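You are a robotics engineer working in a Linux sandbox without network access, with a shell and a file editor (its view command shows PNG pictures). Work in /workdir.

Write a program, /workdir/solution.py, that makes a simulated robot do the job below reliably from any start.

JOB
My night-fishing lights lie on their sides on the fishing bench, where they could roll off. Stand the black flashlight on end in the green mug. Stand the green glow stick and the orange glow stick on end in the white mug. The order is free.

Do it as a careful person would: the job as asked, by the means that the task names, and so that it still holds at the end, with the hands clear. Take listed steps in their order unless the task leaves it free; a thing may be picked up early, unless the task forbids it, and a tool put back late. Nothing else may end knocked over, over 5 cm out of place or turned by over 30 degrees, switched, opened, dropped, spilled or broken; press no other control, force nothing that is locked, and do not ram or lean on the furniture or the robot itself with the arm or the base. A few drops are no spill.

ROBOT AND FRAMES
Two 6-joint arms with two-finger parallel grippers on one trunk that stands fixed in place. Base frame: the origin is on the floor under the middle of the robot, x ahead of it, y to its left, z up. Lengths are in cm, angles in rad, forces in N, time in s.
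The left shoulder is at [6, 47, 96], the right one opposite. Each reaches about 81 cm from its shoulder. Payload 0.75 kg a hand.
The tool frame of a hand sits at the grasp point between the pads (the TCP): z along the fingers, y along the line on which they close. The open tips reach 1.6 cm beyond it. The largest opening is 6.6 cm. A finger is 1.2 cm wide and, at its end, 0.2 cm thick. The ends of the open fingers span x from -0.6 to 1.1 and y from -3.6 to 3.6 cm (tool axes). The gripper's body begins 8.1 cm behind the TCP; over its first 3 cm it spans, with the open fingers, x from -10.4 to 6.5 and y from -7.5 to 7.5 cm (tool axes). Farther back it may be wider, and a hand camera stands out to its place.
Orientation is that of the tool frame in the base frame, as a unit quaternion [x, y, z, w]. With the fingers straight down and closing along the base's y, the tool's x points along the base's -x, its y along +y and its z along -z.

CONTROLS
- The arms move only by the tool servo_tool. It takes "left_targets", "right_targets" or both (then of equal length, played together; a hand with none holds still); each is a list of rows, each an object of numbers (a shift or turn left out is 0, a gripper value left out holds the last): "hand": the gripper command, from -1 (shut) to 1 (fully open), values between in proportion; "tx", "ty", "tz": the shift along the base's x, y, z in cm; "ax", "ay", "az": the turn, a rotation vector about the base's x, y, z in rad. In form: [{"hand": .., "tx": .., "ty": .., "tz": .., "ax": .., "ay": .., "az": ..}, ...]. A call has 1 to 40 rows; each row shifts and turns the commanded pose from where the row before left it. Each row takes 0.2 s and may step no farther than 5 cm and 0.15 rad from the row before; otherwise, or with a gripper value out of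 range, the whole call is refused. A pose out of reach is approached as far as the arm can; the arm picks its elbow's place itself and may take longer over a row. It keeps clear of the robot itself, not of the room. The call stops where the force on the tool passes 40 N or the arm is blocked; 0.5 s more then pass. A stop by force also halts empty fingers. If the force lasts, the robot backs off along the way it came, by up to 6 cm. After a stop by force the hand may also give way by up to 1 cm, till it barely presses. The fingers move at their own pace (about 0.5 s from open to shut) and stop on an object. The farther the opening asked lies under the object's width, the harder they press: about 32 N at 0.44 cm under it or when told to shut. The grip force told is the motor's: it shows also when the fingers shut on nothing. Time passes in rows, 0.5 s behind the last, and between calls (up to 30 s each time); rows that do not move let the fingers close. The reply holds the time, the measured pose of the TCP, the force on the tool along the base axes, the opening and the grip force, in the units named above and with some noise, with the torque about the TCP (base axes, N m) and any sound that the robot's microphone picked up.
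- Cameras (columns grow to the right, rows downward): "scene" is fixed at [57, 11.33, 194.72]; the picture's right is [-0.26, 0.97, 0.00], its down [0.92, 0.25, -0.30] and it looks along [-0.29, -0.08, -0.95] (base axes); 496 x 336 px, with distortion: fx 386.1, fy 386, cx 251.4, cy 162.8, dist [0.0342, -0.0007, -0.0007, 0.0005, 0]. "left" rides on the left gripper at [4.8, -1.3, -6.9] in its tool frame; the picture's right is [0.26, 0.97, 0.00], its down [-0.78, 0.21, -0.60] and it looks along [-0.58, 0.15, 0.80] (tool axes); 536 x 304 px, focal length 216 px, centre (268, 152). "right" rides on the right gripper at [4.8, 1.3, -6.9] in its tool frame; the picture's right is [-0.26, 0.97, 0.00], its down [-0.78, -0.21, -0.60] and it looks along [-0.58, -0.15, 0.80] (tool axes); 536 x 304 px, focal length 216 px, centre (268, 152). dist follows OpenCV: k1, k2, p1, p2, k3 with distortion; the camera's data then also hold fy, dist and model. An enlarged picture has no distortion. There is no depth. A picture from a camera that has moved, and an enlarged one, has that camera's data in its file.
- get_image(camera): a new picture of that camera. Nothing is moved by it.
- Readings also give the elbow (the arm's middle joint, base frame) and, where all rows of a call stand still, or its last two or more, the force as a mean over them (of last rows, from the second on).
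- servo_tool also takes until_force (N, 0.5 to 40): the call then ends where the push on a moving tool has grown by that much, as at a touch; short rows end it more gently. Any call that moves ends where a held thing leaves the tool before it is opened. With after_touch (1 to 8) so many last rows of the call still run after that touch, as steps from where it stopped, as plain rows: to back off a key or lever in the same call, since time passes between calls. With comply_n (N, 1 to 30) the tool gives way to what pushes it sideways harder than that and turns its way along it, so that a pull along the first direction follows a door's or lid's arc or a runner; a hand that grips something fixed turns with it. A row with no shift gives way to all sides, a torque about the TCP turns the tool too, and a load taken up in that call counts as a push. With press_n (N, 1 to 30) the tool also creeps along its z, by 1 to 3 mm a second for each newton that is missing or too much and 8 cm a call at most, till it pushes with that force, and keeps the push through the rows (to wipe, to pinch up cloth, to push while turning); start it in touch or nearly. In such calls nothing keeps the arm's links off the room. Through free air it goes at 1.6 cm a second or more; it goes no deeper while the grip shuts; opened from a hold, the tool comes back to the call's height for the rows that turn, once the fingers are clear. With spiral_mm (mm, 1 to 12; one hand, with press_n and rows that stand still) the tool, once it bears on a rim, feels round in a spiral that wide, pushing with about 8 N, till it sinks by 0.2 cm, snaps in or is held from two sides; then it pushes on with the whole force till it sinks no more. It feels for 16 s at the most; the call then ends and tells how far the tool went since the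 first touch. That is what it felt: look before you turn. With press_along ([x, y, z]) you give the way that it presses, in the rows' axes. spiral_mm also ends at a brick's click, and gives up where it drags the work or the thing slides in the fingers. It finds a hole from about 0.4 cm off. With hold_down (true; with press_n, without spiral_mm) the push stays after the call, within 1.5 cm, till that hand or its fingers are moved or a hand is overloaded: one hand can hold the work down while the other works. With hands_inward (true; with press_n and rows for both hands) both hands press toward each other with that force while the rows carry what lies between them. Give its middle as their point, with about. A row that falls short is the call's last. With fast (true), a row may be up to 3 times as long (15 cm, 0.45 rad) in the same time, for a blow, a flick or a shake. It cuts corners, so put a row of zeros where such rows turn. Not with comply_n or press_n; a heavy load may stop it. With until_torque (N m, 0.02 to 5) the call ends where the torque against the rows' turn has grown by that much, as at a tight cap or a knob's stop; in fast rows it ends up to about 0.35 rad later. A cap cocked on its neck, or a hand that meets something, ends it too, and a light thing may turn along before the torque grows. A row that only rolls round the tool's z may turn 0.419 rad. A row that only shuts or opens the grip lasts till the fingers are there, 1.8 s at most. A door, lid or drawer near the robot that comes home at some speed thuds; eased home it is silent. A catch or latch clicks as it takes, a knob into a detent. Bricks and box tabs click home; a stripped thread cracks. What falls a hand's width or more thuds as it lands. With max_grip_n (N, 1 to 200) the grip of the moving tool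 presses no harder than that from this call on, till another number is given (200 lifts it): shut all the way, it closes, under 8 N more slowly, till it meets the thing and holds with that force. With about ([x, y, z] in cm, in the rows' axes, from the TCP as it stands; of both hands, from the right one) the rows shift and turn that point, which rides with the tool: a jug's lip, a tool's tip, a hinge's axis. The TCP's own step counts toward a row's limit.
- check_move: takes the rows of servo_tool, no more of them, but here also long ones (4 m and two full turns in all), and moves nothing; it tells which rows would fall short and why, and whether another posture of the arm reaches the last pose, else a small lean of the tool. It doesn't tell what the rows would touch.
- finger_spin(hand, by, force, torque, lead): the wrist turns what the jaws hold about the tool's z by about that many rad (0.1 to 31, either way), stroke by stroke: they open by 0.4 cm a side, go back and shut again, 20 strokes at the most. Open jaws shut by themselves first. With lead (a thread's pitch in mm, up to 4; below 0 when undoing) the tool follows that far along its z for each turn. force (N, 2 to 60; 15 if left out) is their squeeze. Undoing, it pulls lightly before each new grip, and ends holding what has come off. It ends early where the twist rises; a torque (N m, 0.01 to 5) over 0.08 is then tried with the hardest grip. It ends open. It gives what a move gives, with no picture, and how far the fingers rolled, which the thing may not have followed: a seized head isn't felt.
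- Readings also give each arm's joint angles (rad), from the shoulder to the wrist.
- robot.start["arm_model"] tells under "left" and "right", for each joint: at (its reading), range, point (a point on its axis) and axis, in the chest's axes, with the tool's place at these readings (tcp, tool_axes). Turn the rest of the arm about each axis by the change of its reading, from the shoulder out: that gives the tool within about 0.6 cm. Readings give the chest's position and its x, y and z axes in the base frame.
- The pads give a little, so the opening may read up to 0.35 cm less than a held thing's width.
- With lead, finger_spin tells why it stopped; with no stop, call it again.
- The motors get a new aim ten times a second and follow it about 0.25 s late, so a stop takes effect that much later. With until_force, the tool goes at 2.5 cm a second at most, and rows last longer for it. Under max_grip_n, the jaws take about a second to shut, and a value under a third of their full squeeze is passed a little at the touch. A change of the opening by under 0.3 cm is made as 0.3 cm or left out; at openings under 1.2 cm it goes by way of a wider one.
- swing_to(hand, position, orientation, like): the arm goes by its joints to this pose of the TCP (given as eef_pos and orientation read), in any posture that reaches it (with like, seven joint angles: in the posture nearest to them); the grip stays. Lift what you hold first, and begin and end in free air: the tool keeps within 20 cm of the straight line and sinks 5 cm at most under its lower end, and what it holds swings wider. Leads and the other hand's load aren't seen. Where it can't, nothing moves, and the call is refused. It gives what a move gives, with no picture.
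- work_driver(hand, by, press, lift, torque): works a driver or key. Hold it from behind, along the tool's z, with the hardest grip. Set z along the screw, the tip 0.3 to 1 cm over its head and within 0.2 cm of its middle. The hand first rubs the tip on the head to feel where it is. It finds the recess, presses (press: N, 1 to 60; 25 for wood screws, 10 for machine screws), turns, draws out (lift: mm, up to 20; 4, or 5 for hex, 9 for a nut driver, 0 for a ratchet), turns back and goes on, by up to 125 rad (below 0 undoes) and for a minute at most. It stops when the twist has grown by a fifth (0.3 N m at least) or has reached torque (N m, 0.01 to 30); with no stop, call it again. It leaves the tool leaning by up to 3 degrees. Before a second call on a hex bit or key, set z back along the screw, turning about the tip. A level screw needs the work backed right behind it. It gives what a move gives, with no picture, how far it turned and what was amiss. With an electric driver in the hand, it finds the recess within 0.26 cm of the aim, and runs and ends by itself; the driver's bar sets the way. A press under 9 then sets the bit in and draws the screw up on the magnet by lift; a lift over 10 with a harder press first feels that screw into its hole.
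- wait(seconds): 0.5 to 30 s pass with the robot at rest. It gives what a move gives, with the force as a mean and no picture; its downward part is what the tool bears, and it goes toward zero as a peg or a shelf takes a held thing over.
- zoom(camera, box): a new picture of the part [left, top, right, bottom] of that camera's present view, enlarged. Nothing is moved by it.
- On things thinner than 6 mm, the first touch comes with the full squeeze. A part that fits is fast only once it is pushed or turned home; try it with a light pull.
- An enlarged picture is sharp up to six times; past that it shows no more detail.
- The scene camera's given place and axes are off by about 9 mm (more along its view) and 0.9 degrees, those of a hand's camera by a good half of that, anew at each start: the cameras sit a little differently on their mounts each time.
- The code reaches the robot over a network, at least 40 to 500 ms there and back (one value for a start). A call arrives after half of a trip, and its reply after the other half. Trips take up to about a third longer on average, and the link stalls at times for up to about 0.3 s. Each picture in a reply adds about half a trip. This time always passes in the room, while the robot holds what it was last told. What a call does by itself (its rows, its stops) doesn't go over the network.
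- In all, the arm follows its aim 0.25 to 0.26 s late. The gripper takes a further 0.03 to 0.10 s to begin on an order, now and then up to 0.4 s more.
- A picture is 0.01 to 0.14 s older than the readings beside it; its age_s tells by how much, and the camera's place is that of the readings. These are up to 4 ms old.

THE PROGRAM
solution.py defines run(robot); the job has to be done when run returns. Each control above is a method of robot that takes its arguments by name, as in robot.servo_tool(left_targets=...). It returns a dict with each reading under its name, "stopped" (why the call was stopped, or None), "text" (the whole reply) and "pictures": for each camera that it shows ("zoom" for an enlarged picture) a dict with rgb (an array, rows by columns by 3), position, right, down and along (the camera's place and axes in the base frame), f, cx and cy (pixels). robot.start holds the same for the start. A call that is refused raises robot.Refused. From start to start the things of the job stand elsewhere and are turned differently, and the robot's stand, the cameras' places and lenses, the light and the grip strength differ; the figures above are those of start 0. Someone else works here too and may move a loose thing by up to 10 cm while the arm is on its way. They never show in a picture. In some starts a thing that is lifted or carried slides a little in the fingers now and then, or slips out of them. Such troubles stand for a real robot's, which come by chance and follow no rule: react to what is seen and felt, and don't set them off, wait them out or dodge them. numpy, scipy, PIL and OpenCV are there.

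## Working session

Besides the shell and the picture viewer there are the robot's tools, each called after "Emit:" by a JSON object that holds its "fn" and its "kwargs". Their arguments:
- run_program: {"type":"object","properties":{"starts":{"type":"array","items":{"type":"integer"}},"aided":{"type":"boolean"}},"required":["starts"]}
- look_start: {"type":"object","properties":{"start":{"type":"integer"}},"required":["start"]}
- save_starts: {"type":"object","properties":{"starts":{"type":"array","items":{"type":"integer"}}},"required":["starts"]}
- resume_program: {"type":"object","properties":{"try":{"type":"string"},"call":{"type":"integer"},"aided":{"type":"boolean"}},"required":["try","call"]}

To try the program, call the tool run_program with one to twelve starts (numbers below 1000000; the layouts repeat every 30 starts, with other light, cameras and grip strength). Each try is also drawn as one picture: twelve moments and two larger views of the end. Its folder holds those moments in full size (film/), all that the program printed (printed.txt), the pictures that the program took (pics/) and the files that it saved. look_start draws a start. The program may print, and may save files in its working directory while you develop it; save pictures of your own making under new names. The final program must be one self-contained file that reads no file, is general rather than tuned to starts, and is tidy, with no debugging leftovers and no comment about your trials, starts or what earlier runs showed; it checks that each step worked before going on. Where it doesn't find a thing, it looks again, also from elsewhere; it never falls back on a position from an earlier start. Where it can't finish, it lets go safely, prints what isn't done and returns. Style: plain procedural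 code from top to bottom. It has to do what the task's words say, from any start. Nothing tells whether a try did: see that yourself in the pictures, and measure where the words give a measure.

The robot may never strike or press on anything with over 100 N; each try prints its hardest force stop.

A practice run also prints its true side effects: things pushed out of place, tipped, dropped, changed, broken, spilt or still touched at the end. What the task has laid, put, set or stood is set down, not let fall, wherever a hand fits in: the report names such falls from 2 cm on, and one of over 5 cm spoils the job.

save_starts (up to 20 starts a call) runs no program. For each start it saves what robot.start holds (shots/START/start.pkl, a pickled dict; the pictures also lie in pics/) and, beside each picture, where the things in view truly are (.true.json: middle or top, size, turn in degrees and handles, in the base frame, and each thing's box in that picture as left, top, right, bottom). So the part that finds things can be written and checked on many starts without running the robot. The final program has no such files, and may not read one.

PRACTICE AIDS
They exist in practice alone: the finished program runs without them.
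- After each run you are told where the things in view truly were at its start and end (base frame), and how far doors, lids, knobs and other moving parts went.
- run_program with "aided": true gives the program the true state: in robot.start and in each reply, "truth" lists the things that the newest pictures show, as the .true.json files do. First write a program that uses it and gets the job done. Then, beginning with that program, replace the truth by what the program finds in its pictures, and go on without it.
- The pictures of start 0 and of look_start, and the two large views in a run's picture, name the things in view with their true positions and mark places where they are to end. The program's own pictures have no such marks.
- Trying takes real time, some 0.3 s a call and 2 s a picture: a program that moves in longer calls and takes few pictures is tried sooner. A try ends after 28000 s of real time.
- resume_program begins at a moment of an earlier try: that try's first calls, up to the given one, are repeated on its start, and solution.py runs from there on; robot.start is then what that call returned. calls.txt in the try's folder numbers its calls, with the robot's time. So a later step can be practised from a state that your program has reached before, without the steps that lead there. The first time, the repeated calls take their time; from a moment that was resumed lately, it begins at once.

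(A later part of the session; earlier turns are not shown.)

```bash
cd /workdir; mkdir -p dev; cat > dev/montage.py <<'E'
import pickle, numpy as np, cv2, sys
for g in range(4):
    ims=[]
    for s in range(g*9,g*9+9):
        try: d=pickle.load(open(f'shots/{s}/start.pkl','rb'))
        except Exception: ims.append(np.zeros((336,496,3),np.uint8)); continue
        im=d['pictures']['scene']['rgb'][:,:,::-1].copy()
        im=cv2.resize(im,(496,336))
        cv2.putText(im,str(s),(5,25),0,0.9,(0,0,255),2)
        ims.append(im)
    cv2.imwrite(f'dev/m{g}.png',np.vstack([np.hstack(ims[i*3:i*3+3]) for i in range(3)]))
E
python3 dev/montage.py; python3 - <<'E'
import json,pickle
for s in range(40):
    try: t=json.load(open(f'/workdir/shots/{s}/pics/000_scene.true.json'))
    except Exception: continue
    d=pickle.load(open(f'/workdir/shots/{s}/start.pkl','rb'))
    print(s, d['left_eef_pos'], d['right_eef_pos'], d['pictures']['scene']['position'], d['pictures']['scene']['f'], d['pictures']['left']['f'], d['chest position'])
    for x in t['things']:
        if 'size' in x: print('    ',x['name'],x['centre'],x['size'],x['yaw'],x['foot_top_z'])
E
```

```text
0 [30.13, 47.03, 118.3] [29.6, -19.55, 118.65] [ 57.    11.33 194.72] 386.1 216.1 [-0.01, 0.01, 96.0]
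     flashlight [39.4, -29.0, 90.0] [10.0, 4.0, 4.0] 99.0 [88.0, 92.0]
     mug [51.1, -28.0, 92.7] [11.6, 7.8, 9.5] -100.0 [88.0, 97.5]
     glow stick [46.9, -14.5, 88.7] [14.0, 1.6, 1.4] -133.0 [88.0, 89.4]
     mug [46.5, 4.5, 92.7] [11.6, 7.8, 9.5] 171.0 [88.0, 97.5]
     glow stick [40.2, 16.4, 88.7] [14.0, 1.6, 1.4] 165.0 [88.0, 89.4]
     minnow pail [63.1, 32.0, 96.0] [20.0, 23.2, 16.0] -90.0 [88.0, 104.0]
     morel mushroom [47.3, -46.8, 89.3] [8.5, 3.2, 2.7] 164.0 [88.0, 90.7]
1 [30.1, 46.97, 115.82] [30.81, -17.6, 116.13] [ 57.52   1.42 194.38] 410.7 216.1 [-0.01, 0.01, 96.0]
     flashlight [35.5, -33.2, 90.0] [10.0, 4.0, 4.0] 13.0 [88.0, 92.0]
     mug [41.0, -22.4, 92.7] [11.6, 7.8, 9.5] -11.0 [88.0, 97.5]
     glow stick [43.3, -10.7, 88.7] [14.0, 1.6, 1.4] 24.0 [88.0, 89.4]
     mug [42.1, 8.9, 92.7] [11.6, 7.8, 9.5] -163.0 [88.0, 97.5]
     glow stick [40.6, 24.9, 88.7] [14.0, 1.6, 1.4] 121.0 [88.0, 89.4]
     minnow pail [58.1, 37.0, 96.0] [20.0, 23.2, 16.0] -90.0 [88.0, 104.0]
     morel mushroom [42.3, -41.8, 89.3] [8.5, 3.2, 2.7] 164.0 [88.0, 90.7]
     morel mushroom [53.2, -37.1, 89.3] [8.5, 3.2, 2.7] -176.0 [88.0, 90.7]
     morel mushroom [42.2, -46.9, 89.3] [8.5, 3.2, 2.7] 172.0 [88.0, 90.7]
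     ice maker [68.0, -14.8, 98.2] [30.5, 20.0, 20.5] -90.0 [88.0, 108.5]
     morel mushroom [53.3, -42.2, 89.3] [8.5, 3.2, 2.7] -163.0 [88.0, 90.7]
2 [30.05, 47.0, 115.92] [27.0, -22.96, 116.26] [ 58.27   8.02 194.6 ] 374.2 216.1 [0.02, 0.02, 96.01]
     flashlight [36.9, -29.2, 90.0] [10.0, 4.0, 4.0] 98.0 [88.0, 92.0]
     mug [47.8, -31.8, 92.7] [11.6, 7.8, 9.5] 18.0 [88.0, 97.5]
     glow stick [46.0, -16.4, 88.7] [14.0, 1.6, 1.4] 36.0 [88.0, 89.4]
     mug [50.8, 4.0, 92.7] [11.6, 7.8, 9.5] -64.0 [88.0, 97.5]
     glow stick [54.1, 17.6, 88.7] [14.0, 1.6, 1.4] 170.0 [88.0, 89.4]
     minnow pail [63.1, 32.0, 96.0] [20.0, 23.2, 16.0] -90.0 [88.0, 104.0]
     morel mushroom [47.3, -46.8, 89.3] [8.5, 3.2, 2.7] 164.0 [88.0, 90.7]
     morel mushroom [47.2, -51.9, 89.3] [8.5, 3.2, 2.7] 172.0 [88.0, 90.7]
3 [27.38, 9.73, 116.14] [27.01, -10.63, 116.09] [ 34.34  -0.52 191.24] 459.8 216.1 [-0.02, 0.01, 96.01]
     flashlight [32.3, -20.6, 90.0] [10.0, 4.0, 4.0] 83.0 [88.0, 92.0]
     mug [46.7, -14.1, 92.7] [11.6, 7.8, 9.5] 1.0 [88.0, 97.5]
     glow stick [36.4, -2.2, 88.7] [14.0, 1.6, 1.4] -140.0 [88.0, 89.4]
     mug [45.2, 13.6, 92.7] [11.6, 7.8, 9.5] -2.0 [88.0, 97.5]
     glow stick [38.2, 27.9, 88.7] [14.0, 1.6, 1.4] 72.0 [88.0, 89.4]
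     morel mushroom [42.3, -36.8, 89.3] [8.5, 3.2, 2.7] 164.0 [88.0, 90.7]
     morel mushroom [53.3, -32.1, 89.3] [8.5, 3.2, 2.7] -176.0 [88.0, 90.7]
     morel mushroom [42.2, -41.9, 89.3] [8.5, 3.2, 2.7] 172.0 [88.0, 90.7]
4 [30.02, 47.01, 115.86] [31.1, -28.0, 116.29] [ 34.7   16.22 199.16] 392.0 216.1 [0.01, -0.01, 96.0]
     flashlight [38.6, -34.7, 90.0] [10.0, 4.0, 4.0] -73.0 [88.0, 92.0]
     mug [50.7, -30.9, 92.7] [11.6, 7.8, 9.5] -48.0 [88.0, 97.5]
     glow stick [46.8, -15.1, 88.7] [14.0, 1.6, 1.4] -50.0 [88.0, 89.4]
     mug [45.1, 2.6, 92.7] [11.6, 7.8, 9.5] -154.0 [88.0, 97.5]
     glow stick [50.2, 17.0, 88.7] [14.0, 1.6, 1.4] 155.0 [88.0, 89.4]
     morel mushroom [47.3, -46.8, 89.3] [8.5, 3.2, 2.7] 164.0 [88.0, 90.7]
     morel mushroom [47.2, -51.9, 89.3] [8.5, 3.2, 2.7] 172.0 [88.0, 90.7]
     minnow pail [63.1, 32.0, 96.0] [20.0, 23.2, 16.0] -90.0 [88.0, 104.0]
     morel mushroom [58.2, -42.1, 89.3] [8.5, 3.2, 2.7] -176.0 [88.0, 90.7]
     morel mushroom [58.3, -47.2, 89.3] [8.5, 3.2, 2.7] -163.0 [88.0, 90.7]
     morel mushroom [58.2, -51.9, 89.3] [8.5, 3.2, 2.7] 172.0 [88.0, 90.7]
5 [30.05, 46.98, 118.97] [30.82, -28.3, 119.38] [  3.57   4.73 200.54] 415.0 216.1 [0.01, -0.01, 96.02]
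     flashlight [32.5, -43.3, 90.0] [10.0, 4.0, 4.0] -95.0 [88.0, 92.0]
     mug [44.2, -23.0, 92.7] [11.6, 7.8, 9.5] 180.0 [88.0, 97.5]
     glow stick [34.0, -20.8, 88.7] [14.0, 1.6, 1.4] 99.0 [88.0, 89.4]
     mug [42.2, 5.4, 92.7] [11.6, 7.8, 9.5] 23.0 [88.0, 97.5]
     glow stick [37.2, 16.6, 88.7] [14.0, 1.6, 1.4] -22.0 [88.0, 89.4]
     morel mushroom [42.3, -41.8, 89.3] [8.5, 3.2, 2.7] 164.0 [88.0, 90.7]
     minnow pail [58.1, 37.0, 96.0] [20.0, 23.2, 16.0] -90.0 [88.0, 104.0]
     morel mushroom [42.2, -46.9, 89.3] [8.5, 3.2, 2.7] 172.0 [88.0, 90.7]
     morel mushroom [53.3, -37.1, 89.3] [8.5, 3.2, 2.7] -176.0 [88.0, 90.7]
     morel mushroom [53.3, -42.2, 89.3] [8.5, 3.2, 2.7] -163.0 [88.0, 90.7]
     morel mushroom [53.3, -46.9, 89.3] [8.5, 3.2, 2.7] 172.0 [88.0, 90.7]
6 [30.07, 46.97, 115.9] [29.22, -20.06, 116.19] [ 36.25  17.13 197.74] 366.8 216.1 [0.0, 0.02, 96.01]
     flashlight [37.7, -30.4, 90.0] [10.0, 4.0, 4.0] -70.0 [88.0, 92.0]
     mug [49.9, -22.7, 92.7] [11.6, 7.8, 9.5] 77.0 [88.0, 97.5]
     glow stick [38.7, -14.6, 88.7] [14.0, 1.6, 1.4] 58.0 [88.0, 89.4]
     mug [45.7, 7.0, 92.7] [11.6, 7.8, 9.5] -82.0 [88.0, 97.5]
     glow stick [47.3, 23.2, 88.7] [14.0, 1.6, 1.4] 106.0 [88.0, 89.4]
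     minnow pail [63.1, 37.0, 96.0] [20.0, 23.2, 16.0] -90.0 [88.0, 104.0]
     morel mushroom [47.3, -41.8, 89.3] [8.5, 3.2, 2.7] 164.0 [88.0, 90.7]
     morel mushroom [47.2, -46.9, 89.3] [8.5, 3.2, 2.7] 172.0 [88.0, 90.7]
     morel mushroom [58.3, -37.1, 89.3] [8.5, 3.2, 2.7] -176.0 [88.0, 90.7]
7 [30.06, 47.0, 116.0] [30.43, -18.19, 116.24] [ 66.67  -0.38 189.49] 451.2 216.1 [-0.01, -0.01, 96.02]
     flashlight [38.0, -25.8, 90.0] [10.0, 4.0, 4.0] -81.0 [88.0, 92.0]
     mug [50.0, -25.7, 92.7] [11.6, 7.8, 9.5] -122.0 [88.0, 97.5]
     glow stick [40.4, -11.8, 88.7] [14.0, 1.6, 1.4] 93.0 [88.0, 89.4]
     mug [48.6, 7.0, 92.7] [11.6, 7.8, 9.5] 15.0 [88.0, 97.5]
     glow stick [44.7, 21.9, 88.7] [14.0, 1.6, 1.4] -163.0 [88.0, 89.4]
     minnow pail [63.1, 37.0, 96.0] [20.0, 23.2, 16.0] -90.0 [88.0, 104.0]
     morel mushroom [47.3, -41.8, 89.3] [8.5, 3.2, 2.7] 164.0 [88.0, 90.7]
     morel mushroom [47.2, -46.9, 89.3] [8.5, 3.2, 2.7] 172.0 [88.0, 90.7]
     morel mushroom [58.2, -37.1, 89.3] [8.5, 3.2, 2.7] -176.0 [88.0, 90.7]
8 [30.06, 46.99, 115.81] [22.64, -68.13, 115.51] [ 79.76  -5.4  207.53] 360.4 216.1 [-0.0, -0.01, 96.0]
     flashlight [49.9, -32.3, 90.0] [10.0, 4.0, 4.0] -171.0 [88.0, 92.0]
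     mug [54.2, -23.0, 92.7] [11.6, 7.8, 9.5] 180.0 [88.0, 97.5]
     glow stick [53.5, -10.2, 88.7] [14.0, 1.6, 1.4] 63.0 [88.0, 89.4]
     mug [57.4, 11.0, 92.7] [11.6, 7.8, 9.5] -7.0 [88.0, 97.5]
     glow stick [45.3, 13.5, 88.7] [14.0, 1.6, 1.4] -94.0 [88.0, 89.4]
     minnow pail [68.1, 37.0, 96.0] [20.0, 23.2, 16.0] -90.0 [88.0, 104.0]
     morel mushroom [52.2, -46.9, 89.3] [8.5, 3.2, 2.7] 172.0 [88.0, 90.7]
9 [30.03, 18.87, 116.16] [27.52, -9.23, 116.16] [ 39.81  -4.92 186.21] 459.8 216.1 [-0.01, -0.0, 95.99]
     flashlight [37.7, -14.9, 90.0] [10.0, 4.0, 4.0] 178.0 [88.0, 92.0]
     mug [44.1, -2.8, 92.7] [11.6, 7.8, 9.5] -8.0 [88.0, 97.5]
     glow stick [44.5, 6.2, 88.7] [14.0, 1.6, 1.4] -176.0 [88.0, 89.4]
     mug [44.5, 23.7, 92.7] [11.6, 7.8, 9.5] 60.0 [88.0, 97.5]
     glow stick [34.2, 24.0, 88.7] [14.0, 1.6, 1.4] -75.0 [88.0, 89.4]
     morel mushroom [42.3, -26.8, 89.3] [8.5, 3.2, 2.7] 164.0 [88.0, 90.7]
     morel mushroom [42.2, -31.9, 89.3] [8.5, 3.2, 2.7] 172.0 [88.0, 90.7]
     morel mushroom [53.3, -22.1, 89.3] [8.5, 3.2, 2.7] -176.0 [88.0, 90.7]
     morel mushroom [53.3, -27.2, 89.3] [8.5, 3.2, 2.7] -163.0 [88.0, 90.7]
     morel mushroom [53.3, -31.9, 89.3] [8.5, 3.2, 2.7] 172.0 [88.0, 90.7]
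10 [27.0, 10.82, 116.16] [26.47, -11.84, 116.22] [ 26.09 -17.04 191.44] 355.8 216.1 [0.0, -0.01, 96.0]
     flashlight [33.6, -26.2, 90.0] [10.0, 4.0, 4.0] -95.0 [88.0, 92.0]
     mug [41.7, -13.5, 92.7] [11.6, 7.8, 9.5] 27.0 [88.0, 97.5]
     glow stick [45.9, -3.2, 88.7] [14.0, 1.6, 1.4] -15.0 [88.0, 89.4]
     mug [43.0, 12.7, 92.7] [11.6, 7.8, 9.5] -99.0 [88.0, 97.5]
     glow stick [38.2, 28.5, 88.7] [14.0, 1.6, 1.4] -108.0 [88.0, 89.4]
     morel mushroom [42.3, -36.8, 89.3] [8.5, 3.2, 2.7] 164.0 [88.0, 90.7]
     morel mushroom [53.2, -32.1, 89.3] [8.5, 3.2, 2.7] -176.0 [88.0, 90.7]
     morel mushroom [42.2, -41.9, 89.3] [8.5, 3.2, 2.7] 172.0 [88.0, 90.7]
11 [30.07, 47.01, 115.9] [29.93, -18.97, 116.22] [ 70.9    9.78 191.71] 400.7 216.1 [0.0, 0.01, 95.98]
     flashlight [43.4, -34.0, 90.0] [10.0, 4.0, 4.0] -178.0 [88.0, 92.0]
     mug [49.2, -23.0, 92.7] [11.6, 7.8, 9.5] 180.0 [88.0, 97.5]
     glow stick [50.4, -15.4, 88.7] [14.0, 1.6, 1.4] -1.0 [88.0, 89.4]
     mug [41.5, 7.4, 92.7] [11.6, 7.8, 9.5] -86.0 [88.0, 97.5]
     glow stick [50.0, 19.2, 88.7] [14.0, 1.6, 1.4] 173.0 [88.0, 89.4]
     minnow pail [63.1, 37.0, 96.0] [20.0, 23.2, 16.0] -90.0 [88.0, 104.0]
     morel mushroom [47.3, -41.8, 89.3] [8.5, 3.2, 2.7] 164.0 [88.0, 90.7]
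     morel mushroom [47.2, -46.9, 89.3] [8.5, 3.2, 2.7] 172.0 [88.0, 90.7]
     morel mushroom [58.3, -37.1, 89.3] [8.5, 3.2, 2.7] -176.0 [88.0, 90.7]
12 [30.08, 46.97, 115.99] [27.66, -22.19, 116.24] [ 56.58  -2.88 195.78] 454.7 216.1 [0.0, -0.01, 96.0]
     flashlight [38.0, -31.5, 90.0] [10.0, 4.0, 4.0] -82.0 [88.0, 92.0]
     mug [49.6, -23.4, 92.7] [11.6, 7.8, 9.5] 4.0 [88.0, 97.5]
     glow stick [40.4, -12.5, 88.7] [14.0, 1.6, 1.4] 137.0 [88.0, 89.4]
     mug [43.4, 3.2, 92.7] [11.6, 7.8, 9.5] -117.0 [88.0, 97.5]
     glow stick [39.9, 18.3, 88.7] [14.0, 1.6, 1.4] 73.0 [88.0, 89.4]
     minnow pail [63.1, 37.0, 96.0] [20.0, 23.2, 16.0] -90.0 [88.0, 104.0]
     morel mushroom [47.3, -41.8, 89.3] [8.5, 3.2, 2.7] 164.0 [88.0, 90.7]
     morel mushroom [47.2, -46.9, 89.3] [8.5, 3.2, 2.7] 172.0 [88.0, 90.7]
     morel mushroom [58.2, -37.1, 89.3] [8.5, 3.2, 2.7] -176.0 [88.0, 90.7]
13 [30.04, 47.03, 115.97] [30.15, -18.61, 116.24] [ 52.37   5.62 232.1 ] 459.8 216.1 [-0.0, -0.0, 96.01]
     flashlight [34.6, -32.2, 90.0] [10.0, 4.0, 4.0] -90.0 [88.0, 92.0]
     mug [43.6, -24.0, 92.7] [11.6, 7.8, 9.5] -96.0 [88.0, 97.5]
     glow stick [34.8, -12.2, 88.7] [14.0, 1.6, 1.4] -101.0 [88.0, 89.4]
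     mug [45.4, 2.8, 92.7] [11.6, 7.8, 9.5] -92.0 [88.0, 97.5]
     glow stick [45.5, 17.8, 88.7] [14.0, 1.6, 1.4] 137.0 [88.0, 89.4]
     minnow pail [58.1, 37.0, 96.0] [20.0, 23.2, 16.0] -90.0 [88.0, 104.0]
     morel mushroom [42.3, -41.8, 89.3] [8.5, 3.2, 2.7] 164.0 [88.0, 90.7]
     morel mushroom [53.2, -37.1, 89.3] [8.5, 3.2, 2.7] -176.0 [88.0, 90.7]
     morel mushroom [42.2, -46.9, 89.3] [8.5, 3.2, 2.7] 172.0 [88.0, 90.7]
     morel mushroom [53.3, -42.2, 89.3] [8.5, 3.2, 2.7] -163.0 [88.0, 90.7]
     ice maker [68.0, -14.8, 98.2] [30.5, 20.0, 20.5] -90.0 [88.0, 108.5]
     morel mushroom [53.2, -46.9, 89.3] [8.5, 3.2, 2.7] 172.0 [88.0, 90.7]
14 [26.67, 11.62, 116.16] [25.57, -13.71, 116.16] [ 69.98   4.3  218.23] 459.8 216.1 [0.01, -0.0, 96.01]
     flashlight [40.7, -27.7, 90.0] [10.0, 4.0, 4.0] 166.0 [88.0, 92.0]
     mug [37.5, -16.9, 92.7] [11.6, 7.8, 9.5] 168.0 [88.0, 97.5]
     glow stick [46.2, -6.4, 88.7] [14.0, 1.6, 1.4] -9.0 [88.0, 89.4]
     mug [45.1, 12.3, 92.7] [11.6, 7.8, 9.5] -94.0 [88.0, 97.5]
     glow stick [34.9, 25.0, 88.7] [14.0, 1.6, 1.4] -174.0 [88.0, 89.4]
     morel mushroom [42.3, -36.8, 89.3] [8.5, 3.2, 2.7] 164.0 [88.0, 90.7]
     morel mushroom [42.2, -41.9, 89.3] [8.5, 3.2, 2.7] 172.0 [88.0, 90.7]
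     morel mushroom [53.2, -32.1, 89.3] [8.5, 3.2, 2.7] -176.0 [88.0, 90.7]
     morel mushroom [53.3, -37.2, 89.3] [8.5, 3.2, 2.7] -163.0 [88.0, 90.7]
15 [27.94, 8.0, 116.35] [30.44, -18.22, 116.19] [ 43.23  14.68 192.17] 351.3 216.1 [0.0, -0.0, 96.01]
     flashlight [44.1, -28.2, 90.0] [10.0, 4.0, 4.0] 2.0 [88.0, 92.0]
     mug [56.5, -16.8, 92.7] [11.6, 7.8, 9.5] 124.0 [88.0, 97.5]
     glow stick [44.1, -16.2, 88.7] [14.0, 1.6, 1.4] 68.0 [88.0, 89.4]
     mug [48.3, 13.6, 92.7] [11.6, 7.8, 9.5] -124.0 [88.0, 97.5]
     glow stick [48.0, 29.1, 88.7] [14.0, 1.6, 1.4] -154.0 [88.0, 89.4]
     morel mushroom [52.3, -36.8, 89.3] [8.5, 3.2, 2.7] 164.0 [88.0, 90.7]
     morel mushroom [52.2, -41.9, 89.3] [8.5, 3.2, 2.7] 172.0 [88.0, 90.7]
     morel mushroom [63.3, -32.1, 89.3] [8.5, 3.2, 2.7] -176.0 [88.0, 90.7]
16 [26.9, 10.89, 116.19] [26.45, -11.93, 116.15] [ 63.46   4.92 191.54] 428.7 216.1 [-0.02, -0.0, 95.99]
     flashlight [43.6, -29.1, 90.0] [10.0, 4.0, 4.0] -97.0 [88.0, 92.0]
     mug [53.3, -18.9, 92.7] [11.6, 7.8, 9.5] -85.0 [88.0, 97.5]
     glow stick [42.6, -14.1, 88.7] [14.0, 1.6, 1.4] 92.0 [88.0, 89.4]
     mug [48.4, 12.3, 92.7] [11.6, 7.8, 9.5] 126.0 [88.0, 97.5]
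     glow stick [52.3, 25.1, 88.7] [14.0, 1.6, 1.4] -167.0 [88.0, 89.4]
     morel mushroom [52.3, -36.8, 89.3] [8.5, 3.2, 2.7] 164.0 [88.0, 90.7]
17 [27.7, 8.67, 116.04] [30.81, -17.47, 116.18] [ 53.55 -18.94 191.09] 402.9 216.1 [0.01, -0.01, 96.0]
     flashlight [51.9, -33.8, 90.0] [10.0, 4.0, 4.0] -6.0 [88.0, 92.0]
     mug [54.6, -9.8, 92.7] [11.6, 7.8, 9.5] 113.0 [88.0, 97.5]
     glow stick [45.3, -11.5, 88.7] [14.0, 1.6, 1.4] -86.0 [88.0, 89.4]
     mug [48.1, 8.7, 92.7] [11.6, 7.8, 9.5] -159.0 [88.0, 97.5]
     glow stick [54.0, 17.4, 88.7] [14.0, 1.6, 1.4] -7.0 [88.0, 89.4]
     morel mushroom [52.3, -41.8, 89.3] [8.5, 3.2, 2.7] 164.0 [88.0, 90.7]
18 [25.53, 13.92, 116.18] [30.05, -47.02, 115.81] [ 70.45 -15.24 200.71] 409.6 216.1 [-0.0, -0.01, 95.99]
     flashlight [37.7, -16.0, 90.0] [10.0, 4.0, 4.0] -85.0 [88.0, 92.0]
     mug [50.2, -4.5, 92.7] [11.6, 7.8, 9.5] 81.0 [88.0, 97.5]
     glow stick [46.7, 5.5, 88.7] [14.0, 1.6, 1.4] -11.0 [88.0, 89.4]
     mug [49.2, 24.8, 92.7] [11.6, 7.8, 9.5] 94.0 [88.0, 97.5]
     glow stick [52.9, 38.8, 88.7] [14.0, 1.6, 1.4] 152.0 [88.0, 89.4]
     morel mushroom [47.2, -26.9, 89.3] [8.5, 3.2, 2.7] 172.0 [88.0, 90.7]
     morel mushroom [47.3, -21.8, 89.3] [8.5, 3.2, 2.7] 164.0 [88.0, 90.7]
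     morel mushroom [58.3, -26.9, 89.3] [8.5, 3.2, 2.7] 172.0 [88.0, 90.7]
19 [28.57, 20.99, 116.18] [27.68, -8.83, 116.12] [ 46.12 -20.15 189.82] 441.8 216.1 [0.01, 0.01, 96.0]
     flashlight [33.6, -20.2, 90.0] [10.0, 4.0, 4.0] -83.0 [88.0, 92.0]
     mug [45.8, -7.6, 92.7] [11.6, 7.8, 9.5] 61.0 [88.0, 97.5]
     glow stick [43.5, 5.4, 88.7] [14.0, 1.6, 1.4] 168.0 [88.0, 89.4]
     mug [42.1, 21.6, 92.7] [11.6, 7.8, 9.5] -61.0 [88.0, 97.5]
     glow stick [43.6, 33.4, 88.7] [14.0, 1.6, 1.4] -169.0 [88.0, 89.4]
     morel mushroom [42.3, -26.8, 89.3] [8.5, 3.2, 2.7] 164.0 [88.0, 90.7]
     morel mushroom [42.2, -31.9, 89.3] [8.5, 3.2, 2.7] 172.0 [88.0, 90.7]
     morel mushroom [53.3, -22.1, 89.3] [8.5, 3.2, 2.7] -176.0 [88.0, 90.7]
     morel mushroom [53.3, -27.2, 89.3] [8.5, 3.2, 2.7] -163.0 [88.0, 90.7]
     morel mushroom [53.3, -31.9, 89.3] [8.5, 3.2, 2.7] 172.0 [88.0, 90.7]
20 [26.05, 12.78, 116.14] [26.54, -11.81, 116.13] [ 43.47  -2.03 191.88] 459.8 216.1 [0.0, 0.01, 96.01]
     flashlight [37.9, -22.6, 90.0] [10.0, 4.0, 4.0] 90.0 [88.0, 92.0]
     mug [47.7, -8.2, 92.7] [11.6, 7.8, 9.5] -72.0 [88.0, 97.5]
     glow stick [37.2, -9.0, 88.7] [14.0, 1.6, 1.4] 91.0 [88.0, 89.4]
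     mug [48.1, 7.3, 92.7] [11.6, 7.8, 9.5] -130.0 [88.0, 97.5]
     glow stick [45.9, 23.5, 88.7] [14.0, 1.6, 1.4] 136.0 [88.0, 89.4]
     morel mushroom [47.3, -36.8, 89.3] [8.5, 3.2, 2.7] 164.0 [88.0, 90.7]
     morel mushroom [47.2, -41.9, 89.3] [8.5, 3.2, 2.7] 172.0 [88.0, 90.7]
21 [30.03, 47.05, 115.73] [26.01, -12.9, 116.2] [ 50.29  23.49 192.46] 410.9 216.1 [0.01, 0.01, 96.01]
     flashlight [38.2, -20.4, 90.0] [10.0, 4.0, 4.0] 53.0 [88.0, 92.0]
     mug [50.5, -19.6, 92.7] [11.6, 7.8, 9.5] 92.0 [88.0, 97.5]
     glow stick [42.0, -11.0, 88.7] [14.0, 1.6, 1.4] 180.0 [88.0, 89.4]
     mug [39.6, 6.7, 92.7] [11.6, 7.8, 9.5] -121.0 [88.0, 97.5]
     glow stick [42.1, 21.9, 88.7] [14.0, 1.6, 1.4] -158.0 [88.0, 89.4]
     minnow pail [63.1, 37.0, 96.0] [20.0, 23.2, 16.0] -90.0 [88.0, 104.0]
     morel mushroom [47.3, -41.8, 89.3] [8.5, 3.2, 2.7] 164.0 [88.0, 90.7]
22 [30.01, 47.06, 115.8] [28.65, -20.84, 116.19] [ 56.83  31.65 193.46] 404.0 216.1 [-0.01, 0.01, 96.0]
     flashlight [44.1, -31.7, 90.0] [10.0, 4.0, 4.0] -109.0 [88.0, 92.0]
     mug [56.4, -24.0, 92.7] [11.6, 7.8, 9.5] 16.0 [88.0, 97.5]
     glow stick [56.3, -10.7, 88.7] [14.0, 1.6, 1.4] 175.0 [88.0, 89.4]
     mug [48.5, 3.1, 92.7] [11.6, 7.8, 9.5] 6.0 [88.0, 97.5]
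     glow stick [49.1, 17.6, 88.7] [14.0, 1.6, 1.4] 35.0 [88.0, 89.4]
     morel mushroom [52.3, -41.8, 89.3] [8.5, 3.2, 2.7] 164.0 [88.0, 90.7]
     minnow pail [68.1, 37.0, 96.0] [20.0, 23.2, 16.0] -90.0 [88.0, 104.0]
     morel mushroom [52.2, -46.9, 89.3] [8.5, 3.2, 2.7] 172.0 [88.0, 90.7]
23 [30.04, 46.95, 115.96] [31.1, -28.1, 116.28] [ 58.19   5.91 196.04] 423.0 216.1 [-0.01, -0.01, 96.0]
     flashlight [35.8, -33.2, 90.0] [10.0, 4.0, 4.0] 79.0 [88.0, 92.0]
     mug [48.2, -25.2, 92.7] [11.6, 7.8, 9.5] 24.0 [88.0, 97.5]
     glow stick [35.4, -14.3, 88.7] [14.0, 1.6, 1.4] 169.0 [88.0, 89.4]
     mug [38.4, 8.3, 92.7] [11.6, 7.8, 9.5] 179.0 [88.0, 97.5]
     glow stick [40.9, 17.4, 88.7] [14.0, 1.6, 1.4] -2.0 [88.0, 89.4]
     morel mushroom [42.3, -46.8, 89.3] [8.5, 3.2, 2.7] 164.0 [88.0, 90.7]
     minnow pail [58.1, 32.0, 96.0] [20.0, 23.2, 16.0] -90.0 [88.0, 104.0]
     morel mushroom [53.2, -42.1, 89.3] [8.5, 3.2, 2.7] -176.0 [88.0, 90.7]
     morel mushroom [42.2, -51.9, 89.3] [8.5, 3.2, 2.7] 172.0 [88.0, 90.7]
     morel mushroom [53.3, -47.2, 89.3] [8.5, 3.2, 2.7] -163.0 [88.0, 90.7]
     morel mushroom [53.2, -51.9, 89.3] [8.5, 3.2, 2.7] 172.0 [88.0, 90.7]
     ice maker [68.0, -19.8, 98.2] [30.5, 20.0, 20.5] -90.0 [88.0, 108.5]
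24 [27.5, 9.36, 116.13] [25.48, -13.91, 118.43] [ 52.79 -26.64 190.67] 385.4 216.1 [0.02, 0.01, 96.0]
     flashlight [37.3, -31.4, 90.0] [10.0, 4.0, 4.0] 93.0 [88.0, 92.0]
     mug [49.2, -18.0, 92.7] [11.6, 7.8, 9.5] 180.0 [88.0, 97.5]
     glow stick [43.3, -5.3, 88.7] [14.0, 1.6, 1.4] -63.0 [88.0, 89.4]
     mug [47.7, 10.6, 92.7] [11.6, 7.8, 9.5] -178.0 [88.0, 97.5]
     glow stick [46.0, 24.1, 88.7] [14.0, 1.6, 1.4] -136.0 [88.0, 89.4]
     morel mushroom [47.3, -36.8, 89.3] [8.5, 3.2, 2.7] 164.0 [88.0, 90.7]
25 [30.06, 46.97, 115.94] [29.49, -19.63, 116.25] [ 63.66  23.95 192.84] 422.7 216.1 [-0.0, -0.01, 96.0]
     flashlight [45.7, -33.1, 90.0] [10.0, 4.0, 4.0] 1.0 [88.0, 92.0]
     mug [51.0, -23.5, 92.7] [11.6, 7.8, 9.5] -161.0 [88.0, 97.5]
     glow stick [47.6, -9.9, 88.7] [14.0, 1.6, 1.4] 138.0 [88.0, 89.4]
     mug [44.7, 8.4, 92.7] [11.6, 7.8, 9.5] 124.0 [88.0, 97.5]
     glow stick [44.8, 22.8, 88.7] [14.0, 1.6, 1.4] -12.0 [88.0, 89.4]
     minnow pail [63.1, 37.0, 96.0] [20.0, 23.2, 16.0] -90.0 [88.0, 104.0]
     morel mushroom [47.3, -41.8, 89.3] [8.5, 3.2, 2.7] 164.0 [88.0, 90.7]
     morel mushroom [47.2, -46.9, 89.3] [8.5, 3.2, 2.7] 172.0 [88.0, 90.7]
     morel mushroom [58.2, -37.1, 89.3] [8.5, 3.2, 2.7] -176.0 [88.0, 90.7]
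26 [30.05, 46.99, 115.84] [27.56, -22.32, 116.24] [ 39.59   9.6  202.34] 405.0 216.1 [0.0, -0.01, 96.0]
     flashlight [49.1, -36.9, 90.0] [10.0, 4.0, 4.0] -79.0 [88.0, 92.0]
     mug [49.9, -25.2, 92.7] [11.6, 7.8, 9.5] -175.0 [88.0, 97.5]
     glow stick [37.5, -14.1, 88.7] [14.0, 1.6, 1.4] 82.0 [88.0, 89.4]
     mug [44.3, 6.5, 92.7] [11.6, 7.8, 9.5] 1.0 [88.0, 97.5]
     glow stick [43.9, 18.8, 88.7] [14.0, 1.6, 1.4] 86.0 [88.0, 89.4]
     minnow pail [63.1, 32.0, 96.0] [20.0, 23.2, 16.0] -90.0 [88.0, 104.0]
     morel mushroom [47.3, -46.8, 89.3] [8.5, 3.2, 2.7] 164.0 [88.0, 90.7]
     morel mushroom [47.2, -51.9, 89.3] [8.5, 3.2, 2.7] 172.0 [88.0, 90.7]
27 [27.83, 8.44, 116.09] [29.17, -20.08, 118.35] [ 53.94  -4.46 183.98] 459.8 216.1 [0.01, -0.01, 96.01]
     flashlight [38.2, -16.9, 90.0] [10.0, 4.0, 4.0] -109.0 [88.0, 92.0]
     mug [49.2, -23.0, 92.7] [11.6, 7.8, 9.5] 180.0 [88.0, 97.5]
     glow stick [49.1, -10.6, 88.7] [14.0, 1.6, 1.4] -41.0 [88.0, 89.4]
     mug [43.2, 2.8, 92.7] [11.6, 7.8, 9.5] -145.0 [88.0, 97.5]
     glow stick [41.3, 16.5, 88.7] [14.0, 1.6, 1.4] 170.0 [88.0, 89.4]
     morel mushroom [47.3, -41.8, 89.3] [8.5, 3.2, 2.7] 164.0 [88.0, 90.7]
     morel mushroom [47.2, -46.9, 89.3] [8.5, 3.2, 2.7] 172.0 [88.0, 90.7]
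     morel mushroom [58.2, -37.1, 89.3] [8.5, 3.2, 2.7] -176.0 [88.0, 90.7]
28 [30.06, 46.97, 116.07] [28.42, -21.21, 116.26] [ 61.22  17.56 196.65] 393.3 216.1 [-0.01, 0.0, 95.97]
     flashlight [39.4, -36.1, 90.0] [10.0, 4.0, 4.0] -89.0 [88.0, 92.0]
     mug [52.4, -21.6, 92.7] [11.6, 7.8, 9.5] -100.0 [88.0, 97.5]
     glow stick [43.7, -21.9, 88.7] [14.0, 1.6, 1.4] 82.0 [88.0, 89.4]
     mug [50.9, 5.8, 92.7] [11.6, 7.8, 9.5] 42.0 [88.0, 97.5]
     glow stick [53.6, 18.1, 88.7] [14.0, 1.6, 1.4] -27.0 [88.0, 89.4]
     minnow pail [63.1, 37.0, 96.0] [20.0, 23.2, 16.0] -90.0 [88.0, 104.0]
     morel mushroom [47.3, -41.8, 89.3] [8.5, 3.2, 2.7] 164.0 [88.0, 90.7]
     morel mushroom [47.2, -46.9, 89.3] [8.5, 3.2, 2.7] 172.0 [88.0, 90.7]
     morel mushroom [58.2, -37.1, 89.3] [8.5, 3.2, 2.7] -176.0 [88.0, 90.7]
29 [30.05, 47.03, 115.8] [30.73, -17.61, 116.17] [ 66.41  -6.55 197.54] 432.8 216.1 [-0.0, -0.02, 96.0]
     flashlight [44.5, -38.2, 90.0] [10.0, 4.0, 4.0] -150.0 [88.0, 92.0]
     mug [54.1, -25.2, 92.7] [11.6, 7.8, 9.5] 67.0 [88.0, 97.5]
     glow stick [56.0, -10.9, 88.7] [14.0, 1.6, 1.4] 13.0 [88.0, 89.4]
     mug [46.3, 2.3, 92.7] [11.6, 7.8, 9.5] -78.0 [88.0, 97.5]
     glow stick [48.9, 16.3, 88.7] [14.0, 1.6, 1.4] 126.0 [88.0, 89.4]
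     minnow pail [68.1, 32.0, 96.0] [20.0, 23.2, 16.0] -90.0 [88.0, 104.0]
30 [30.06, 47.03, 115.93] [27.41, -22.49, 116.25] [ 57.66  32.34 190.58] 385.6 216.1 [0.0, 0.01, 96.0]
     flashlight [39.4, -29.0, 90.0] [10.0, 4.0, 4.0] 99.0 [88.0, 92.0]
     mug [51.1, -28.0, 92.7] [11.6, 7.8, 9.5] -100.0 [88.0, 97.5]
     glow stick [46.9, -14.5, 88.7] [14.0, 1.6, 1.4] -132.0 [88.0, 89.4]
     mug [46.5, 4.5, 92.7] [11.6, 7.8, 9.5] 171.0 [88.0, 97.5]
     glow stick [40.2, 16.4, 88.7] [14.0, 1.6, 1.4] 165.0 [88.0, 89.4]
     minnow pail [63.1, 32.0, 96.0] [20.0, 23.2, 16.0] -90.0 [88.0, 104.0]
     morel mushroom [47.3, -46.8, 89.3] [8.5, 3.2, 2.7] 164.0 [88.0, 90.7]
     morel mushroom [47.2, -51.9, 89.3] [8.5, 3.2, 2.7] 172.0 [88.0, 90.7]
31 [30.06, 46.97, 115.8] [25.46, -13.91, 116.14] [ 48.96   8.72 196.7 ] 420.8 216.1 [-0.01, 0.0, 96.0]
     flashlight [35.5, -33.2, 90.0] [10.0, 4.0, 4.0] 13.0 [88.0, 92.0]
     mug [41.0, -22.4, 92.7] [11.6, 7.8, 9.5] -11.0 [88.0, 97.5]
     glow stick [43.3, -10.7, 88.7] [14.0, 1.6, 1.4] 24.0 [88.0, 89.4]
     mug [42.1, 8.9, 92.7] [11.6, 7.8, 9.5] -163.0 [88.0, 97.5]
     glow stick [40.6, 24.9, 88.7] [14.0, 1.6, 1.4] 121.0 [88.0, 89.4]
     minnow pail [58.1, 37.0, 96.0] [20.0, 23.2, 16.0] -90.0 [88.0, 104.0]
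     morel mushroom [42.3, -41.8, 89.3] [8.5, 3.2, 2.7] 164.0 [88.0, 90.7]
32 [30.08, 46.99, 115.9] [27.63, -22.21, 116.25] [ 35.47  14.74 196.75] 362.7 216.1 [-0.0, 0.02, 95.99]
     flashlight [36.9, -29.2, 90.0] [10.0, 4.0, 4.0] 98.0 [88.0, 92.0]
     mug [47.8, -31.8, 92.7] [11.6, 7.8, 9.5] 18.0 [88.0, 97.5]
     glow stick [46.0, -16.4, 88.7] [14.0, 1.6, 1.4] 36.0 [88.0, 89.4]
     mug [50.8, 4.0, 92.7] [11.6, 7.8, 9.5] -64.0 [88.0, 97.5]
     glow stick [54.1, 17.6, 88.7] [14.0, 1.6, 1.4] 170.0 [88.0, 89.4]
     minnow pail [63.1, 32.0, 96.0] [20.0, 23.2, 16.0] -90.0 [88.0, 104.0]
     morel mushroom [47.3, -46.8, 89.3] [8.5, 3.2, 2.7] 164.0 [88.0, 90.7]
     morel mushroom [47.2, -51.9, 89.3] [8.5, 3.2, 2.7] 172.0 [88.0, 90.7]
     morel mushroom [58.2, -42.1, 89.3] [8.5, 3.2, 2.7] -176.0 [88.0, 90.7]
33 [25.79, 13.32, 116.18] [27.22, -10.18, 116.1] [ 29.61  -7.36 190.08] 382.6 216.1 [-0.01, -0.0, 95.99]
     flashlight [32.3, -20.6, 90.0] [10.0, 4.0, 4.0] 83.0 [88.0, 92.0]
     mug [46.7, -14.1, 92.7] [11.6, 7.8, 9.5] 1.0 [88.0, 97.5]
     glow stick [36.4, -2.2, 88.7] [14.0, 1.6, 1.4] -140.0 [88.0, 89.4]
     mug [45.2, 13.6, 92.7] [11.6, 7.8, 9.5] -2.0 [88.0, 97.5]
     glow stick [38.2, 27.9, 88.7] [14.0, 1.6, 1.4] 72.0 [88.0, 89.4]
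     morel mushroom [42.3, -36.8, 89.3] [8.5, 3.2, 2.7] 164.0 [88.0, 90.7]
     morel mushroom [53.2, -32.1, 89.3] [8.5, 3.2, 2.7] -176.0 [88.0, 90.7]
     morel mushroom [42.2, -41.9, 89.3] [8.5, 3.2, 2.7] 172.0 [88.0, 90.7]
34 [29.97, 46.99, 115.75] [29.97, -18.87, 116.23] [ 48.69   5.4  199.17] 427.5 216.1 [0.01, 0.02, 95.99]
     flashlight [38.6, -34.7, 90.0] [10.0, 4.0, 4.0] -73.0 [88.0, 92.0]
     mug [50.7, -30.9, 92.7] [11.6, 7.8, 9.5] -48.0 [88.0, 97.5]
     glow stick [46.8, -15.1, 88.7] [14.0, 1.6, 1.4] -50.0 [88.0, 89.4]
     mug [45.1, 2.6, 92.7] [11.6, 7.8, 9.5] -154.0 [88.0, 97.5]
     glow stick [50.2, 17.0, 88.7] [14.0, 1.6, 1.4] 155.0 [88.0, 89.4]
     minnow pail [63.1, 32.0, 96.0] [20.0, 23.2, 16.0] -90.0 [88.0, 104.0]
     morel mushroom [47.3, -46.8, 89.3] [8.5, 3.2, 2.7] 164.0 [88.0, 90.7]
     morel mushroom [58.2, -42.1, 89.3] [8.5, 3.2, 2.7] -176.0 [88.0, 90.7]
35 [30.05, 46.98, 115.86] [31.33, -27.77, 116.22] [ 46.55  -9.29 202.35] 459.8 216.1 [0.0, 0.01, 96.01]
     flashlight [32.5, -43.3, 90.0] [10.0, 4.0, 4.0] -95.0 [88.0, 92.0]
     mug [44.2, -23.0, 92.7] [11.6, 7.8, 9.5] 180.0 [88.0, 97.5]
     glow stick [34.0, -20.8, 88.7] [14.0, 1.6, 1.4] 99.0 [88.0, 89.4]
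     mug [42.2, 5.4, 92.7] [11.6, 7.8, 9.5] 23.0 [88.0, 97.5]
     glow stick [37.2, 16.6, 88.7] [14.0, 1.6, 1.4] -22.0 [88.0, 89.4]
     morel mushroom [42.3, -41.8, 89.3] [8.5, 3.2, 2.7] 164.0 [88.0, 90.7]
     minnow pail [58.1, 37.0, 96.0] [20.0, 23.2, 16.0] -90.0 [88.0, 104.0]
     morel mushroom [42.2, -46.9, 89.3] [8.5, 3.2, 2.7] 172.0 [88.0, 90.7]
     morel mushroom [53.2, -37.1, 89.3] [8.5, 3.2, 2.7] -176.0 [88.0, 90.7]
     morel mushroom [53.3, -42.2, 89.3] [8.5, 3.2, 2.7] -163.0 [88.0, 90.7]
     morel mushroom [53.2, -46.9, 89.3] [8.5, 3.2, 2.7] 172.0 [88.0, 90.7]
     ice maker [68.0, -14.8, 98.2] [30.5, 20.0, 20.5] -90.0 [88.0, 108.5]
36 [30.08, 46.95, 115.85] [29.0, -20.37, 116.2] [ 30.78  26.61 195.96] 372.9 216.1 [0.01, -0.01, 96.01]
     flashlight [37.7, -30.4, 90.0] [10.0, 4.0, 4.0] -71.0 [88.0, 92.0]
     mug [49.9, -22.7, 92.7] [11.6, 7.8, 9.5] 77.0 [88.0, 97.5]
     glow stick [38.7, -14.6, 88.7] [14.0, 1.6, 1.4] 58.0 [88.0, 89.4]
     mug [45.7, 7.0, 92.7] [11.6, 7.8, 9.5] -82.0 [88.0, 97.5]
     glow stick [47.3, 23.2, 88.7] [14.0, 1.6, 1.4] 106.0 [88.0, 89.4]
     minnow pail [63.1, 37.0, 96.0] [20.0, 23.2, 16.0] -90.0 [88.0, 104.0]
     morel mushroom [47.3, -41.8, 89.3] [8.5, 3.2, 2.7] 164.0 [88.0, 90.7]
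     morel mushroom [47.2, -46.9, 89.3] [8.5, 3.2, 2.7] 172.0 [88.0, 90.7]
     morel mushroom [58.2, -37.1, 89.3] [8.5, 3.2, 2.7] -176.0 [88.0, 90.7]
37 [30.07, 47.02, 115.99] [29.02, -20.38, 116.25] [ 67.76  11.68 189.26] 395.3 216.1 [0.0, 0.01, 96.0]
     flashlight [38.0, -25.8, 90.0] [10.0, 4.0, 4.0] -81.0 [88.0, 92.0]
     mug [50.0, -25.7, 92.7] [11.6, 7.8, 9.5] -122.0 [88.0, 97.5]
     glow stick [40.4, -11.8, 88.7] [14.0, 1.6, 1.4] 93.0 [88.0, 89.4]
     mug [48.6, 7.0, 92.7] [11.6, 7.8, 9.5] 15.0 [88.0, 97.5]
     glow stick [44.7, 21.9, 88.7] [14.0, 1.6, 1.4] -163.0 [88.0, 89.4]
     minnow pail [63.1, 37.0, 96.0] [20.0, 23.2, 16.0] -90.0 [88.0, 104.0]
     morel mushroom [47.3, -41.8, 89.3] [8.5, 3.2, 2.7] 164.0 [88.0, 90.7]
     morel mushroom [47.2, -46.9, 89.3] [8.5, 3.2, 2.7] 172.0 [88.0, 90.7]
     morel mushroom [58.2, -37.1, 89.3] [8.5, 3.2, 2.7] -176.0 [88.0, 90.7]
38 [27.7, 8.79, 116.1] [22.64, -68.13, 115.46] [ 59.99 -10.77 199.82] 373.2 216.1 [-0.01, 0.01, 95.99]
     flashlight [49.9, -32.3, 90.0] [10.0, 4.0, 4.0] -171.0 [88.0, 92.0]
     mug [54.2, -23.0, 92.7] [11.6, 7.8, 9.5] 180.0 [88.0, 97.5]
     glow stick [53.5, -10.2, 88.7] [14.0, 1.6, 1.4] 63.0 [88.0, 89.4]
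     mug [57.4, 11.0, 92.7] [11.6, 7.8, 9.5] -7.0 [88.0, 97.5]
     glow stick [45.3, 13.5, 88.7] [14.0, 1.6, 1.4] -94.0 [88.0, 89.4]
     morel mushroom [52.2, -46.9, 89.3] [8.5, 3.2, 2.7] 172.0 [88.0, 90.7]
39 [30.35, 18.35, 116.22] [30.03, -47.0, 115.83] [ 30.08 -31.85 195.56] 459.8 216.1 [0.01, -0.0, 95.99]
     flashlight [37.7, -14.9, 90.0] [10.0, 4.0, 4.0] 178.0 [88.0, 92.0]
     mug [44.1, -2.8, 92.7] [11.6, 7.8, 9.5] -8.0 [88.0, 97.5]
     glow stick [44.5, 6.2, 88.7] [14.0, 1.6, 1.4] -176.0 [88.0, 89.4]
     mug [44.5, 23.7, 92.7] [11.6, 7.8, 9.5] 60.0 [88.0, 97.5]
     glow stick [34.2, 24.0, 88.7] [14.0, 1.6, 1.4] -75.0 [88.0, 89.4]
     morel mushroom [42.2, -31.9, 89.3] [8.5, 3.2, 2.7] 172.0 [88.0, 90.7]
     morel mushroom [42.3, -26.8, 89.3] [8.5, 3.2, 2.7] 164.0 [88.0, 90.7]
     morel mushroom [53.3, -27.2, 89.3] [8.5, 3.2, 2.7] -163.0 [88.0, 90.7]
     food dehydrator [69.3, -60.0, 106.7] [34.0, 35.5, 37.5] -90.0 [88.0, 125.5]
     morel mushroom [53.3, -22.1, 89.3] [8.5, 3.2, 2.7] -176.0 [88.0, 90.7]
```

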